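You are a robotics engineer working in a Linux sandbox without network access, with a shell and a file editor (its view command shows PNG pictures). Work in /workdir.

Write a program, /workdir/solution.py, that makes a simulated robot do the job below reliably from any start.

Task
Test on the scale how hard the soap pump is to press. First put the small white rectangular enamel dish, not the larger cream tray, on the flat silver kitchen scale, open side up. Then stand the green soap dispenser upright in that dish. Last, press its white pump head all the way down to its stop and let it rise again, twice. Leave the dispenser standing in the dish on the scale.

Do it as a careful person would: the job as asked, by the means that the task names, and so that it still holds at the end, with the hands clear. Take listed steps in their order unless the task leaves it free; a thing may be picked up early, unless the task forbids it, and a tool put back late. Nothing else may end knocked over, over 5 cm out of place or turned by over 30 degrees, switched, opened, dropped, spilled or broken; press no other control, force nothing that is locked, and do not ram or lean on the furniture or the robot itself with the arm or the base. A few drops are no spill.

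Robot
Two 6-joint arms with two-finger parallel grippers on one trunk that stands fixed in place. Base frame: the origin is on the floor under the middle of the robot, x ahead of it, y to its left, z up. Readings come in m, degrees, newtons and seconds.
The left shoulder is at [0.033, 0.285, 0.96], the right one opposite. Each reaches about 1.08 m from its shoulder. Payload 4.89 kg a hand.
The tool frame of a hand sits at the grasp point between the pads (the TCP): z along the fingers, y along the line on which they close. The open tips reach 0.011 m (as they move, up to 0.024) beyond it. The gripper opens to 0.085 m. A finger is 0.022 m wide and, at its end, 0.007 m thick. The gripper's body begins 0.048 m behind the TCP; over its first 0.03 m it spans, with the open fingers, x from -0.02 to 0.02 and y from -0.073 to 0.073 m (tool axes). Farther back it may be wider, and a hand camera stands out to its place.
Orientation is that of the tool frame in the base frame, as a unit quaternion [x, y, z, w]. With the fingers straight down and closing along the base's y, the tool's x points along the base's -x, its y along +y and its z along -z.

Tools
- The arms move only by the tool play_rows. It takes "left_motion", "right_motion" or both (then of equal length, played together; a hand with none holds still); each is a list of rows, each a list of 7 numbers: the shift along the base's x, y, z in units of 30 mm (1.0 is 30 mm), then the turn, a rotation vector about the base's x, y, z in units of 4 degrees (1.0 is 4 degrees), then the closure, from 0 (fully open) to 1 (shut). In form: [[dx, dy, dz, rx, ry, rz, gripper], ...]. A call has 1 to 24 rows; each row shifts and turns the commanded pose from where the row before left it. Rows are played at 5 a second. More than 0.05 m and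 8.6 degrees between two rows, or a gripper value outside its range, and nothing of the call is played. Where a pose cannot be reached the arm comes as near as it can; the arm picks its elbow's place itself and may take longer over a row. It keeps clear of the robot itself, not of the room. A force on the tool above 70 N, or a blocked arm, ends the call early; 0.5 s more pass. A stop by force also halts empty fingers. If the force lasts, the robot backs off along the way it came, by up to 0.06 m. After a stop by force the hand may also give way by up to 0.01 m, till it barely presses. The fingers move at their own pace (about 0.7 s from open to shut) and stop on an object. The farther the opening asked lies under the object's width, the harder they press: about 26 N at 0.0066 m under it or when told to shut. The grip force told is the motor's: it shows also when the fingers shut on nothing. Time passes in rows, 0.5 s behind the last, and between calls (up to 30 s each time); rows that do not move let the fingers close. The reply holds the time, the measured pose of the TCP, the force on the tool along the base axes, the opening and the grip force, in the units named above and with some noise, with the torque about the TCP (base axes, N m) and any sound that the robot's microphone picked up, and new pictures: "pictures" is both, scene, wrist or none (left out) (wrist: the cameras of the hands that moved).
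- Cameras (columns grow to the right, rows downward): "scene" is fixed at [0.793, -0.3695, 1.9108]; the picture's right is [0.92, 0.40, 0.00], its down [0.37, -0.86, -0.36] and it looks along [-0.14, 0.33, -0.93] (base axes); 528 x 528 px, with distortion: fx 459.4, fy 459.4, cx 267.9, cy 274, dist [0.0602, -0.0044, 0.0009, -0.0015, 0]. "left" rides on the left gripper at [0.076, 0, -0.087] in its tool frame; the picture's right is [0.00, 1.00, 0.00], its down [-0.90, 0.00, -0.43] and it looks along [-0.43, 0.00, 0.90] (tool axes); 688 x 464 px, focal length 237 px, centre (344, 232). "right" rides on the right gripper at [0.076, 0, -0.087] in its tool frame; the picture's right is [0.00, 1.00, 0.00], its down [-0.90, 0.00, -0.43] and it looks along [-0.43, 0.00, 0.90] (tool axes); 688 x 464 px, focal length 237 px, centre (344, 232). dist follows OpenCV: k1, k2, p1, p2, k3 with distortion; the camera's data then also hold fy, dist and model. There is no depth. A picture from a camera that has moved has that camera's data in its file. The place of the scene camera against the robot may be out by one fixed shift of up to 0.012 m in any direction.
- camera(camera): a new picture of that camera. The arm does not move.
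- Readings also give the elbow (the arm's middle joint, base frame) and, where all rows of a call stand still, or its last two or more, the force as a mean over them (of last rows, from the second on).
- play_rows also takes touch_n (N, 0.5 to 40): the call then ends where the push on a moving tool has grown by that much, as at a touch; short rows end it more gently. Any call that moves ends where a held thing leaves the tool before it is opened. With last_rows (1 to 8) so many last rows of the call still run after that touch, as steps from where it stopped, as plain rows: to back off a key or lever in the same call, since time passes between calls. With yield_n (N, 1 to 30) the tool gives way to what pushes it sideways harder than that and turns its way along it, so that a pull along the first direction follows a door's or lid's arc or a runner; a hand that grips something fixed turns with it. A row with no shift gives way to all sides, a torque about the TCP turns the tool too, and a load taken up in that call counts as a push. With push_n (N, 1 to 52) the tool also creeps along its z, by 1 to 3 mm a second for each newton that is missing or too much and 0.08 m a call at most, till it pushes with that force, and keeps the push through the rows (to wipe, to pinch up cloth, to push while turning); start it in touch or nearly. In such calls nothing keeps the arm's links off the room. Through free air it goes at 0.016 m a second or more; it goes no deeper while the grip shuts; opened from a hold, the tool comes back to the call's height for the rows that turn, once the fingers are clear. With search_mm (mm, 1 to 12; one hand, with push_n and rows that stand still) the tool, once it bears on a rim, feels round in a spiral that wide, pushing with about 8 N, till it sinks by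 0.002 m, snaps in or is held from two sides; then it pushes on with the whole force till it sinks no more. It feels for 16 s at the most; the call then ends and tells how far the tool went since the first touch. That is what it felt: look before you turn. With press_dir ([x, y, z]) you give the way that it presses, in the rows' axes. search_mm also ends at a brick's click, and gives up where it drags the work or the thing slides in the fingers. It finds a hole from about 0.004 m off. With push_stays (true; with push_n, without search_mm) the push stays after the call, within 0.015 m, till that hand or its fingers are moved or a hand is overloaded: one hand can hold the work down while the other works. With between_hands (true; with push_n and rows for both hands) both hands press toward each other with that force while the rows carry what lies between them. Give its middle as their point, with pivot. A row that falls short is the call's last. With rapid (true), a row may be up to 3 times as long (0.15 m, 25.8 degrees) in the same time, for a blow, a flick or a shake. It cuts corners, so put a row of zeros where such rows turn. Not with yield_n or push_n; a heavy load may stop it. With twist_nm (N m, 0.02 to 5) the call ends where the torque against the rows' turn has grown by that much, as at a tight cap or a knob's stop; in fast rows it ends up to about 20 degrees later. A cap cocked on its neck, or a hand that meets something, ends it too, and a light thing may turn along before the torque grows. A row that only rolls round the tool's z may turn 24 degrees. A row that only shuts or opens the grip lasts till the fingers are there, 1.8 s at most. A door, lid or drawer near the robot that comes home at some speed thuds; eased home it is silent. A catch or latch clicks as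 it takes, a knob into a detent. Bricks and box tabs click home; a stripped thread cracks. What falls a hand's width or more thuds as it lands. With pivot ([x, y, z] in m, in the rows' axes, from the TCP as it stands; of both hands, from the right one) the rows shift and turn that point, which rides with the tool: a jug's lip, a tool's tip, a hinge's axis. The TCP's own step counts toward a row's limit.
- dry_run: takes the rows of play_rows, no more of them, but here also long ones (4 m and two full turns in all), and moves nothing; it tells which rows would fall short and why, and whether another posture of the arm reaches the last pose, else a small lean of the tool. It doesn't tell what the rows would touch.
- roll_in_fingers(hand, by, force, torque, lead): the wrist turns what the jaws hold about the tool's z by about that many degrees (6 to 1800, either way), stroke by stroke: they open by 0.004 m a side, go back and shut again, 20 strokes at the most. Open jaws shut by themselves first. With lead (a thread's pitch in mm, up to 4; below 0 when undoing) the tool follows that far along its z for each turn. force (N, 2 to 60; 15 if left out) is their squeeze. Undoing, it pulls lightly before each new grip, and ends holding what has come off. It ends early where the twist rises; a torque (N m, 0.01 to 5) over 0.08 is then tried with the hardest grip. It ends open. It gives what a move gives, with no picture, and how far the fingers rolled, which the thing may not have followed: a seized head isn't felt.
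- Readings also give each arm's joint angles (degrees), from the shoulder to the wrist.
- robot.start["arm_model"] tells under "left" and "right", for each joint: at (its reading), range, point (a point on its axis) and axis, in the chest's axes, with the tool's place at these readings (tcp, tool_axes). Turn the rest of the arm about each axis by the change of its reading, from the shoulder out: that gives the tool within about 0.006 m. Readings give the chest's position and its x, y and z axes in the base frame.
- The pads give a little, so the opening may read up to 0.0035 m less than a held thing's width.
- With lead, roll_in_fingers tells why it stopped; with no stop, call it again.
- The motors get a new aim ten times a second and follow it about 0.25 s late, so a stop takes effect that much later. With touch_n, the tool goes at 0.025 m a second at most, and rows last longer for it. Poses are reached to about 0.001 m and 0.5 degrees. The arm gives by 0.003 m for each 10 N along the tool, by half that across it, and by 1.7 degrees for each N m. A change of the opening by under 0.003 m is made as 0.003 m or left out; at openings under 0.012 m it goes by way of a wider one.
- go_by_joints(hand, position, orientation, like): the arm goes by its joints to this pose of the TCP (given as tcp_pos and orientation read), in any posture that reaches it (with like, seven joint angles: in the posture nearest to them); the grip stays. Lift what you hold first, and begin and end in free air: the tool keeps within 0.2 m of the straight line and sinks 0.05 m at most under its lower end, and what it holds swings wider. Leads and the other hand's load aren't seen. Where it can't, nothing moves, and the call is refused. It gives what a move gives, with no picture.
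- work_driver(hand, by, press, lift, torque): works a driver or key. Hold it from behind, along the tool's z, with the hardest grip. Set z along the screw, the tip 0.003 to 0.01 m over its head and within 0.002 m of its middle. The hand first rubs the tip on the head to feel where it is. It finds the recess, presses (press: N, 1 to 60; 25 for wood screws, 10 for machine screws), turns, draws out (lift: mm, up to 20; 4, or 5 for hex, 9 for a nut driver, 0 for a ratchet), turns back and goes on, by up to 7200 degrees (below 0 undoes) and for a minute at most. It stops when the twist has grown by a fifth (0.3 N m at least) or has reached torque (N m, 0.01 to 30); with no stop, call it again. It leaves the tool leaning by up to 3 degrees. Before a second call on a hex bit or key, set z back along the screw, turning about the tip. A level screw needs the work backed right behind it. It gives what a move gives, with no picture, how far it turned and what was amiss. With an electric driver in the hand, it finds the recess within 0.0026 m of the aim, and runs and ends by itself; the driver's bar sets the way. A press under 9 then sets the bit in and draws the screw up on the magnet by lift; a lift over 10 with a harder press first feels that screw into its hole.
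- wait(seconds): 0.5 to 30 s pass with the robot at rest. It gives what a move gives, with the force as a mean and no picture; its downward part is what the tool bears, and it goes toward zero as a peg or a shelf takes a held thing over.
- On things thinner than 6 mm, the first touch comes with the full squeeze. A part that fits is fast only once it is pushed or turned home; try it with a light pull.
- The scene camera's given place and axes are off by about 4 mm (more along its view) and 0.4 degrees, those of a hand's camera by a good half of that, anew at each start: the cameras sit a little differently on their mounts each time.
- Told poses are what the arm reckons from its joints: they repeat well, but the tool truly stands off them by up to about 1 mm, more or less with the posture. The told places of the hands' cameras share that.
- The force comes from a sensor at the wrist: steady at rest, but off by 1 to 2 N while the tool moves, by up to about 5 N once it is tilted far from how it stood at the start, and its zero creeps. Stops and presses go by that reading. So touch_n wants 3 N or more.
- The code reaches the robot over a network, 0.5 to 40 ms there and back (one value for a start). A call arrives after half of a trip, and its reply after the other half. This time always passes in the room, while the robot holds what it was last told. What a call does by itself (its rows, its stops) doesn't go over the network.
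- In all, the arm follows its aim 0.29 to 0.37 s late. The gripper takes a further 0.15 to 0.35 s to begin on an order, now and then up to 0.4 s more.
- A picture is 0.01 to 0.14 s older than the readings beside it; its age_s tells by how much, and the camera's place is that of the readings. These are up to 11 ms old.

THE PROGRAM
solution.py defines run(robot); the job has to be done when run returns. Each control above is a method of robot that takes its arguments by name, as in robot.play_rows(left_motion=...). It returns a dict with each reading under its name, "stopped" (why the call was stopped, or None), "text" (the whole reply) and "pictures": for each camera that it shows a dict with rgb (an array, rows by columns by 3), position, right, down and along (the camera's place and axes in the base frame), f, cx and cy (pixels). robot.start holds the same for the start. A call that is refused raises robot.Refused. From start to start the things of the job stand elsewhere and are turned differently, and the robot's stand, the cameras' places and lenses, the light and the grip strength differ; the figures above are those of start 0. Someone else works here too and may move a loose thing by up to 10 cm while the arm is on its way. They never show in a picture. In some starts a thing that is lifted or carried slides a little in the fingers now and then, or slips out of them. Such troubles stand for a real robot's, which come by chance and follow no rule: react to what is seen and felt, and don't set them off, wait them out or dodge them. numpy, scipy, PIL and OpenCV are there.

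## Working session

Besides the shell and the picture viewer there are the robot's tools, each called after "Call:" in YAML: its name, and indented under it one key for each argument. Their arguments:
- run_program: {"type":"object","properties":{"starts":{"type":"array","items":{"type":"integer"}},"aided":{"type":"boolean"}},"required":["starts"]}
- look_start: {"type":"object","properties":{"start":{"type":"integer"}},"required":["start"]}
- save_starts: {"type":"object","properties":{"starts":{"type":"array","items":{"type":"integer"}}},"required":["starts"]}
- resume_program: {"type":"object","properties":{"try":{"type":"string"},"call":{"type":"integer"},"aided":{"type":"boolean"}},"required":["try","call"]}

Start 0 reads:
time_s: 0.0
left_tcp_pos: [0.4243, 0.211, 1.2467]
left_orientation: [0.002, 1.0, 0.0, -0.001]
left_ft_force: [0.0, 0.0, 0.0]
left_torque: [0.0, 0.0, 0.0]
left_finger_gap: 0.0853
left_gripper_force: 0.1
left_joint angles: [11.2, -10.6, 0.0, 84.1, 73.5, 90.0, 11.1]
left_elbow: [-0.018, 0.4278, 1.378]
right_tcp_pos: [0.4161, -0.2272, 1.2694]
right_orientation: [0.0, 1.0, 0.0, 0.0]
right_ft_force: [0.0, 0.0, 0.0]
right_torque: [0.0, 0.0, 0.0]
right_finger_gap: 0.0853
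right_gripper_force: 0.1
right_joint angles: [9.2, -11.6, 0.0, 81.4, 69.8, 90.1, 9.2]
right_elbow: [-0.0261, -0.427, 1.3759]
chest position: [-0.0002, -0.0001, 0.96]
chest axes: [[1.0, -0.0002, 0.0], [0.0002, 1.0, 0.0], [0.0, 0.0, 1.0]]
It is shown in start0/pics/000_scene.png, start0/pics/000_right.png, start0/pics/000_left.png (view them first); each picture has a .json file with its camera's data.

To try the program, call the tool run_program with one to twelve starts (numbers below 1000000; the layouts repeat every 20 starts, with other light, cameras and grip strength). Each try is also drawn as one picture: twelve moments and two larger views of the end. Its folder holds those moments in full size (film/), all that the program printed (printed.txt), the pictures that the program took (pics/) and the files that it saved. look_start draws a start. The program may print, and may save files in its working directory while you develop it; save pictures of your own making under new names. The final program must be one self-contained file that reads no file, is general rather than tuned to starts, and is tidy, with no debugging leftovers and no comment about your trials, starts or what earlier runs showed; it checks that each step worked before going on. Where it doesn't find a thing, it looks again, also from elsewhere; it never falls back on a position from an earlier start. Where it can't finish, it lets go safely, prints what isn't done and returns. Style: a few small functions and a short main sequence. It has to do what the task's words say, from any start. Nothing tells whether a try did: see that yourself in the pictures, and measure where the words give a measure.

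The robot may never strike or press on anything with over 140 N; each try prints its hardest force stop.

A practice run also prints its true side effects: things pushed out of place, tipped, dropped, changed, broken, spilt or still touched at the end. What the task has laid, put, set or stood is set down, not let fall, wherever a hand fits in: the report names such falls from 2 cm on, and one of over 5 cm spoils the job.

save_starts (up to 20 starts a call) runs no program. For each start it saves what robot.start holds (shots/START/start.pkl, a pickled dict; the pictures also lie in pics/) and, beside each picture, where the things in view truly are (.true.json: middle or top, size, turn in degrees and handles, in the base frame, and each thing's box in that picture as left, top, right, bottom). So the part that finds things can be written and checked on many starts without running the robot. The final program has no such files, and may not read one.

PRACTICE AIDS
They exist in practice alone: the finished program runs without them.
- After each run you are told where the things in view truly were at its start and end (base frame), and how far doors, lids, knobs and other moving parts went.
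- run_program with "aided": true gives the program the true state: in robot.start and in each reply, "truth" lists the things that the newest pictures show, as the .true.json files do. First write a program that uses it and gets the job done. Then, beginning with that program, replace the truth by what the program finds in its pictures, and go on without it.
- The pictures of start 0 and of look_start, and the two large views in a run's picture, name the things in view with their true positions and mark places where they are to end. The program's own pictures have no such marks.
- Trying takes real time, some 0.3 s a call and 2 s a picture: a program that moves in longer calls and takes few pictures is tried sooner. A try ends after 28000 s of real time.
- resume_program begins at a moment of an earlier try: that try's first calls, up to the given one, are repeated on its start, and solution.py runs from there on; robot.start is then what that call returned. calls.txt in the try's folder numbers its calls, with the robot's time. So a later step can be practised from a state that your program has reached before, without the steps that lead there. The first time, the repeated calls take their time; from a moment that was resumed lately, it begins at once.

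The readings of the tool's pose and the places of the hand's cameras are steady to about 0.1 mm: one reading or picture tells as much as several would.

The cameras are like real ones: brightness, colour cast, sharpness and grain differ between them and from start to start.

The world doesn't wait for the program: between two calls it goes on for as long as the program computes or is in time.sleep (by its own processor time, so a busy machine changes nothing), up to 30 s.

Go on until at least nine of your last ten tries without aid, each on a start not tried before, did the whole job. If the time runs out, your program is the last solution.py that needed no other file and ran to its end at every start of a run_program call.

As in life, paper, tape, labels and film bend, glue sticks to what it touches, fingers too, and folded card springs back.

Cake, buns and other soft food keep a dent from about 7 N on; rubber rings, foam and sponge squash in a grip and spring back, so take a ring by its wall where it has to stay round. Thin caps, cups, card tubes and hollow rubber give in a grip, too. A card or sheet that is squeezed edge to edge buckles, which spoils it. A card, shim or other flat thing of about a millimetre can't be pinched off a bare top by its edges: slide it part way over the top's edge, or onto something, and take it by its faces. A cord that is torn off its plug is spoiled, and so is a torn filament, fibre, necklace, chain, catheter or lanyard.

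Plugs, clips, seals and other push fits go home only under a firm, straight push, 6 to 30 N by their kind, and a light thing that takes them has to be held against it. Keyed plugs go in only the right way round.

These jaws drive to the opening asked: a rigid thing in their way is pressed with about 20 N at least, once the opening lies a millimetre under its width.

```bash
cd /workdir; ls -laR . | head -50; cat start0/pics/*.json; nproc; free -g; python3 -c "import sys,cv2,scipy,numpy;print(sys.version,cv2.__version__,scipy.__version__,numpy.__version__)"
```

```text
.:
total 16
drwxr-xr-x  4 agent agent 4096 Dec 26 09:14 .
drwxr-xr-x 22 root  root  4096 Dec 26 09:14 ..
drwxr-xr-x  2 agent agent 4096 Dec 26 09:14 pics
drwxr-xr-x  3 agent agent 4096 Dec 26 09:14 start0

./pics:
total 8
drwxr-xr-x 2 agent agent 4096 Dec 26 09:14 .
drwxr-xr-x 4 agent agent 4096 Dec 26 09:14 ..

./start0:
total 12
drwxr-xr-x 3 agent agent 4096 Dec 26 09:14 .
drwxr-xr-x 4 agent agent 4096 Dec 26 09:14 ..
drwxr-xr-x 2 agent agent 4096 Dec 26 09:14 pics

./start0/pics:
total 1248
drwxr-xr-x 2 agent agent   4096 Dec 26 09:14 .
drwxr-xr-x 3 agent agent   4096 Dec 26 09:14 ..
-rw-r--r-- 1 agent agent    196 Jan  1  1970 000_left.json
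-rw-r--r-- 1 agent agent 419394 Jan  1  1970 000_left.png
-rw-r--r-- 1 agent agent    196 Jan  1  1970 000_right.json
-rw-r--r-- 1 agent agent 470501 Jan  1  1970 000_right.png
-rw-r--r-- 1 agent agent    274 Jan  1  1970 000_scene.json
-rw-r--r-- 1 agent agent 364278 Jan  1  1970 000_scene.png
{"position": [0.3482, 0.2108, 1.334], "right": [0.0033, 1.0, -0.0002], "down": [0.9029, -0.0029, 0.4298], "along": [0.4298, -0.0016, -0.9029], "f": 237.2, "cx": 344.0, "cy": 232.0, "age_s": 0.014}{"position": [0.3406, -0.227, 1.3575], "right": [0.001, 1.0, -0.0004], "down": [0.9022, -0.0008, 0.4314], "along": [0.4314, -0.0008, -0.9022], "f": 237.2, "cx": 344.0, "cy": 232.0, "age_s": 0.018}{"position": [0.793, -0.3695, 1.9108], "right": [0.9176, 0.3975, 0.0], "down": [0.3705, -0.8552, -0.3623], "along": [-0.144, 0.3325, -0.932], "f": 459.4, "cx": 267.9, "cy": 274.0, "fy": 459.4, "dist": [0.0602, -0.0044, 0.0009, -0.0015, 0], "model": "radial", "age_s": 0.024}2
               total        used        free      shared  buff/cache   available
Mem:               3           0           3           0           0           3
Swap:              0           0           0
3.13.15 (main, Aug  5 2026, 12:25:43) [GCC 15.3.0] 4.12.0 1.16.1 2.3.5
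```

View /workdir/start0/pics/000_scene.png

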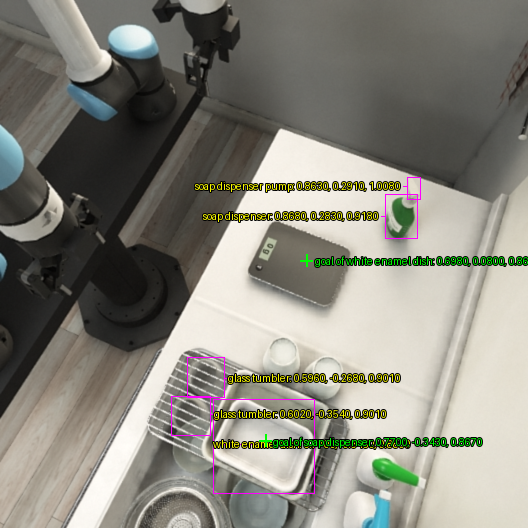

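View /workdir/start0/pics/000_right.png

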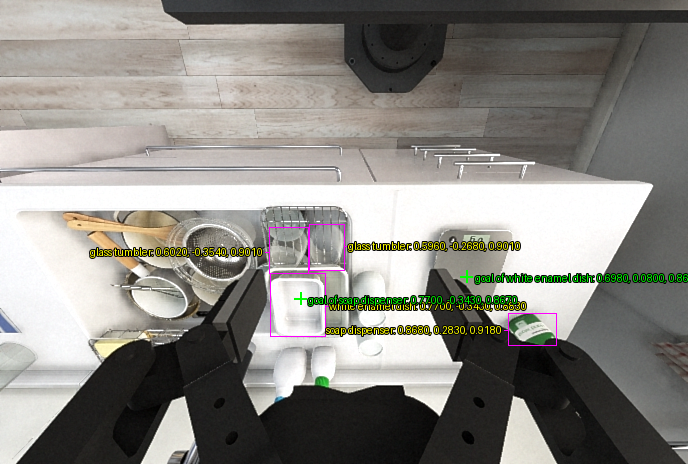

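View /workdir/start0/pics/000_left.png

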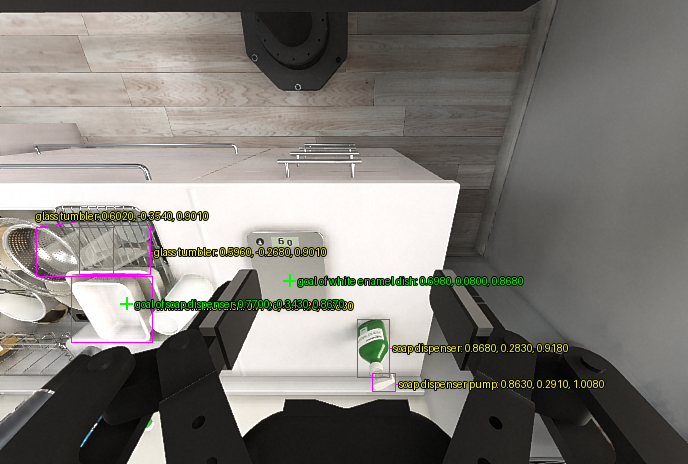

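Call:
save_starts:
  starts: [0,1,2,3,4,5,6,7,8,9,10,11,12,13,14,15,16,17,18,19]

```text
shots/0: start.pkl, pics/000_scene.true.json, pics/000_right.true.json, pics/000_left.true.json
shots/1: start.pkl, pics/000_scene.true.json, pics/000_right.true.json, pics/000_left.true.json
shots/2: start.pkl, pics/000_scene.true.json, pics/000_right.true.json, pics/000_left.true.json
shots/3: start.pkl, pics/000_scene.true.json, pics/000_right.true.json, pics/000_left.true.json
shots/4: start.pkl, pics/000_scene.true.json, pics/000_right.true.json, pics/000_left.true.json
shots/5: start.pkl, pics/000_scene.true.json, pics/000_right.true.json, pics/000_left.true.json
shots/6: start.pkl, pics/000_scene.true.json, pics/000_right.true.json, pics/000_left.true.json
shots/7: start.pkl, pics/000_scene.true.json, pics/000_right.true.json, pics/000_left.true.json
shots/8: start.pkl, pics/000_scene.true.json, pics/000_right.true.json, pics/000_left.true.json
shots/9: start.pkl, pics/000_scene.true.json, pics/000_right.true.json, pics/000_left.true.json
shots/10: start.pkl, pics/000_scene.true.json, pics/000_right.true.json, pics/000_left.true.json
shots/11: start.pkl, pics/000_scene.true.json, pics/000_right.true.json, pics/000_left.true.json
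shots/12: start.pkl, pics/000_scene.true.json, pics/000_right.true.json, pics/000_left.true.json
shots/13: start.pkl, pics/000_scene.true.json, pics/000_right.true.json, pics/000_left.true.json
shots/14: start.pkl, pics/000_scene.true.json, pics/000_right.true.json, pics/000_left.true.json
shots/15: start.pkl, pics/000_scene.true.json, pics/000_right.true.json, pics/000_left.true.json
shots/16: start.pkl, pics/000_scene.true.json, pics/000_right.true.json, pics/000_left.true.json
shots/17: start.pkl, pics/000_scene.true.json, pics/000_right.true.json, pics/000_left.true.json
shots/18: start.pkl, pics/000_scene.true.json, pics/000_right.true.json, pics/000_left.true.json
shots/19: start.pkl, pics/000_scene.true.json, pics/000_right.true.json, pics/000_left.true.json
```

```bash
cd /workdir; ls shots/0 shots/0/pics; cat shots/0/pics/*.true.json; python3 -c "
import pickle
s=pickle.load(open('shots/0/start.pkl','rb'))
for k,v in s.items():
    if k=='pictures':
        for c,p in v.items(): print(c,{a:(b if a!='rgb' else b.shape) for a,b in p.items()})
    else: print(k,v)
"
```

```text
shots/0:
pics
start.pkl

shots/0/pics:
000_left.json
000_left.png
000_left.true.json
000_right.json
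000_right.png
000_right.true.json
000_scene.json
000_scene.png
000_scene.true.json
{"time_s": 0.0, "things": [{"name": "white enamel dish", "centre": [0.77, -0.343, 0.883], "size": [0.121, 0.179, 0.046], "yaw": -91.0, "tilt": 0, "foot_top_z": [0.86, 0.906], "box": [71, 276, 152, 342]}, {"name": "kitchen scale pan", "top": [0.698, 0.08, 0.868], "size": [0.146, 0.14], "yaw": -90.0}, {"name": "soap dispenser", "centre": [0.868, 0.283, 0.918], "size": [0.078, 0.05, 0.137], "yaw": -57.0, "tilt": 0, "foot_top_z": [0.85, 0.987], "box": [357, 319, 389, 377]}, {"name": "soap dispenser pump", "centre": [0.863, 0.291, 1.008], "handles": [[0.868, 0.283, 1.015]], "moves": "slides", "axis": [0.0, 0.0, -1.0], "now": -0.0, "shut_open": [0.0, 0.013], "box": [372, 373, 395, 391]}, {"name": "glass tumbler", "centre": [0.596, -0.268, 0.901], "size": [0.078, 0.078, 0.088], "yaw": -90.0, "tilt": 180, "foot_top_z": [0.857, 0.945], "box": [79, 225, 150, 274]}, {"name": "glass tumbler", "centre": [0.602, -0.354, 0.901], "size": [0.078, 0.078, 0.088], "yaw": -90.0, "tilt": 180, "foot_top_z": [0.857, 0.945], "box": [36, 227, 113, 276]}]}{"time_s": 0.0, "things": [{"name": "white enamel dish", "centre": [0.77, -0.343, 0.883], "size": [0.121, 0.179, 0.046], "yaw": -91.0, "tilt": 0, "foot_top_z": [0.86, 0.906], "box": [270, 273, 325, 336]}, {"name": "kitchen scale pan", "top": [0.698, 0.08, 0.868], "size": [0.146, 0.14], "yaw": -90.0}, {"name": "soap dispenser", "centre": [0.868, 0.283, 0.918], "size": [0.078, 0.05, 0.137], "yaw": -57.0, "tilt": 0, "foot_top_z": [0.85, 0.987], "box": [508, 313, 556, 345]}, {"name": "soap dispenser pump", "centre": [0.863, 0.291, 1.008], "handles": [[0.868, 0.283, 1.015]], "moves": "slides", "axis": [0.0, 0.0, -1.0], "now": -0.0, "shut_open": [0.0, 0.013]}, {"name": "glass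 tumbler", "centre": [0.596, -0.268, 0.901], "size": [0.078, 0.078, 0.088], "yaw": -90.0, "tilt": 180, "foot_top_z": [0.857, 0.945], "box": [309, 224, 344, 270]}, {"name": "glass tumbler", "centre": [0.602, -0.354, 0.901], "size": [0.078, 0.078, 0.088], "yaw": -90.0, "tilt": 180, "foot_top_z": [0.857, 0.945], "box": [269, 227, 308, 273]}]}{"time_s": 0.0, "things": [{"name": "white enamel dish", "centre": [0.77, -0.343, 0.883], "size": [0.121, 0.179, 0.046], "yaw": -91.0, "tilt": 0, "foot_top_z": [0.86, 0.906], "box": [213, 399, 314, 493]}, {"name": "kitchen scale pan", "top": [0.698, 0.08, 0.868], "size": [0.146, 0.14], "yaw": -90.0}, {"name": "soap dispenser", "centre": [0.868, 0.283, 0.918], "size": [0.078, 0.05, 0.137], "yaw": -57.0, "tilt": 0, "foot_top_z": [0.85, 0.987], "box": [385, 194, 417, 238]}, {"name": "soap dispenser pump", "centre": [0.863, 0.291, 1.008], "handles": [[0.868, 0.283, 1.015]], "moves": "slides", "axis": [0.0, 0.0, -1.0], "now": -0.0, "shut_open": [0.0, 0.013], "box": [407, 177, 420, 199]}, {"name": "glass tumbler", "centre": [0.596, -0.268, 0.901], "size": [0.078, 0.078, 0.088], "yaw": -90.0, "tilt": 180, "foot_top_z": [0.857, 0.945], "box": [187, 357, 224, 397]}, {"name": "glass tumbler", "centre": [0.602, -0.354, 0.901], "size": [0.078, 0.078, 0.088], "yaw": -90.0, "tilt": 180, "foot_top_z": [0.857, 0.945], "box": [171, 396, 210, 435]}]}stopped None
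text time_s: 0.0
left_tcp_pos: [0.4243, 0.211, 1.2467]
left_orientation: [0.002, 1.0, 0.0, -0.001]
left_ft_force: [0.0, 0.0, 0.0]
left_torque: [0.0, 0.0, 0.0]
left_finger_gap: 0.0853
left_gripper_force: 0.1
left_joint angles: [11.2, -10.6, 0.0, 84.1, 73.5, 90.0, 11.1]
left_elbow: [-0.018, 0.4278, 1.378]
right_tcp_pos: [0.4161, -0.2272, 1.2694]
right_orientation: [0.0, 1.0, 0.0, 0.0]
right_ft_force: [0.0, 0.0, 0.0]
right_torque: [0.0, 0.0, 0.0]
right_finger_gap: 0.0853
right_gripper_force: 0.1
right_joint angles: [9.2, -11.6, 0.0, 81.4, 69.8, 90.1, 9.2]
right_elbow: [-0.0261, -0.427, 1.3759]
chest position: [-0.0002, -0.0001, 0.96]
chest axes: [[1.0, -0.0002, 0.0], [0.0002, 1.0, 0.0], [0.0, 0.0, 1.0]]
time_s 0.0
left_tcp_pos [0.4243, 0.211, 1.2467]
left_orientation [0.002, 1.0, 0.0, -0.001]
left_ft_force [0.0, 0.0, 0.0]
left_torque [0.0, 0.0, 0.0]
left_finger_gap 0.0853
left_gripper_force 0.1
left_joint angles [11.2, -10.6, 0.0, 84.1, 73.5, 90.0, 11.1]
left_elbow [-0.018, 0.4278, 1.378]
right_tcp_pos [0.4161, -0.2272, 1.2694]
right_orientation [0.0, 1.0, 0.0, 0.0]
right_ft_force [0.0, 0.0, 0.0]
right_torque [0.0, 0.0, 0.0]
right_finger_gap 0.0853
right_gripper_force 0.1
right_joint angles [9.2, -11.6, 0.0, 81.4, 69.8, 90.1, 9.2]
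right_elbow [-0.0261, -0.427, 1.3759]
chest position [-0.0002, -0.0001, 0.96]
chest axes [[1.0, -0.0002, 0.0], [0.0002, 1.0, 0.0], [0.0, 0.0, 1.0]]
scene {'position': array([ 0.793 , -0.3695,  1.9108]), 'right': array([0.9176, 0.3975, 0.    ]), 'down': array([ 0.3705, -0.8552, -0.3623]), 'along': array([-0.144 ,  0.3325, -0.932 ]), 'f': 459.4, 'cx': 267.9, 'cy': 274.0, 'fy': 459.4, 'dist': array([ 0.0602, -0.0044,  0.0009, -0.0015,  0.    ]), 'model': 'radial', 'age_s': 0.024, 'rgb': (528, 528, 3)}
right {'position': array([ 0.3406, -0.227 ,  1.3575]), 'right': array([ 1.e-03,  1.e+00, -4.e-04]), 'down': array([ 9.022e-01, -8.000e-04,  4.314e-01]), 'along': array([ 4.314e-01, -8.000e-04, -9.022e-01]), 'f': 237.2, 'cx': 344.0, 'cy': 232.0, 'age_s': 0.018, 'rgb': (464, 688, 3)}
left {'position': array([0.3482, 0.2108, 1.334 ]), 'right': array([ 3.3e-03,  1.0e+00, -2.0e-04]), 'down': array([ 0.9029, -0.0029,  0.4298]), 'along': array([ 0.4298, -0.0016, -0.9029]), 'f': 237.2, 'cx': 344.0, 'cy': 232.0, 'age_s': 0.014, 'rgb': (464, 688, 3)}
arm_model {'left': {'at': [11.21, -10.58, 0.0, 84.12, 73.49, 89.96, 11.06], 'range': [[-170.0, 170.0], [-95.0, 112.0], [0.0, 0.0], [2.0, 164.0], [-66.0, 273.0], [-170.0, 170.0], [-175.0, 175.0]], 'point': [[0.06, 0.42, 0.0], [0.0332, 0.2846, 0.0], [0.0332, 0.2846, 0.0], [-0.0179, 0.4283, 0.4178], [0.3509, 0.3552, 0.5288], [0.3262, 0.2306, 0.5288], [0.4242, 0.2111, 0.4288]], 'axis': [[0.0, 0.0, -1.0], [0.1945, 0.9809, 0.0], [0.0, 0.0, 0.0], [0.1945, 0.9809, 0.0], [-0.1945, -0.9809, 0.0], [0.9809, -0.1945, -0.0008], [0.001, 0.0005, 1.0]], 'slides': [False, False, False, False, False, False, False], 'tcp': [0.424, 0.2111, 0.2867], 'tool_axes': [[-1.0, 0.0026, 0.001], [0.0026, 1.0, -0.0005], [-0.001, -0.0005, -1.0]]}, 'right': {'at': [9.16, -11.64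, 0.0, 81.44, 69.83, 90.05, 9.18], 'range': [[-170.0, 170.0], [-95.0, 112.0], [0.0, 0.0], [2.0, 164.0], [-66.0, 273.0], [-170.0, 170.0], [-175.0, 175.0]], 'point': [[0.06, -0.42, 0.0], [0.038, -0.2838, 0.0], [0.038, -0.2838, 0.0], [-0.0257, -0.4267, 0.4163], [0.3375, -0.3682, 0.5516], [0.3172, -0.2428, 0.5516], [0.416, -0.227, 0.4517]], 'axis': [[0.0, 0.0, 1.0], [-0.1592, 0.9872, 0.0], [0.0, 0.0, 0.0], [-0.1592, 0.9872, 0.0], [0.1592, -0.9872, 0.0], [-0.9872, -0.1592, -0.0005], [0.0007, -0.0008, -1.0]], 'slides': [False, False, False, False, False, False, False], 'tcp': [0.4161, -0.2271, 0.3096], 'tool_axes': [[-1.0, 0.0004, -0.0007], [0.0004, 1.0, -0.0008], [0.0007, -0.0008, -1.0]]}}
```

```bash
cd /workdir; mkdir -p dev; cat > dev/mont.py <<'E'
import pickle,cv2,numpy as np
S=[pickle.load(open(f'shots/{i}/start.pkl','rb')) for i in range(20)]
for c,n,cols in (('scene',6,3),('right',4,2),('left',4,2)):
    for k in range(0,20,n):
        ims=[]
        for i in range(k,k+n):
            if i<20:
                im=S[i]['pictures'][c]['rgb'][:,:,::-1].copy()
                cv2.putText(im,str(i),(5,25),0,0.9,(0,0,255),2)
            else: im=np.zeros_like(ims[0])
            ims.append(im)
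        cv2.imwrite(f'dev/m_{c}_{k}.png',np.vstack([np.hstack(ims[j:j+cols]) for j in range(0,n,cols)]))
E
python3 dev/mont.py; ls dev
```

```text
m_left_0.png
m_left_12.png
m_left_16.png
m_left_4.png
m_left_8.png
m_right_0.png
m_right_12.png
m_right_16.png
m_right_4.png
m_right_8.png
m_scene_0.png
m_scene_12.png
m_scene_18.png
m_scene_6.png
mont.py
```

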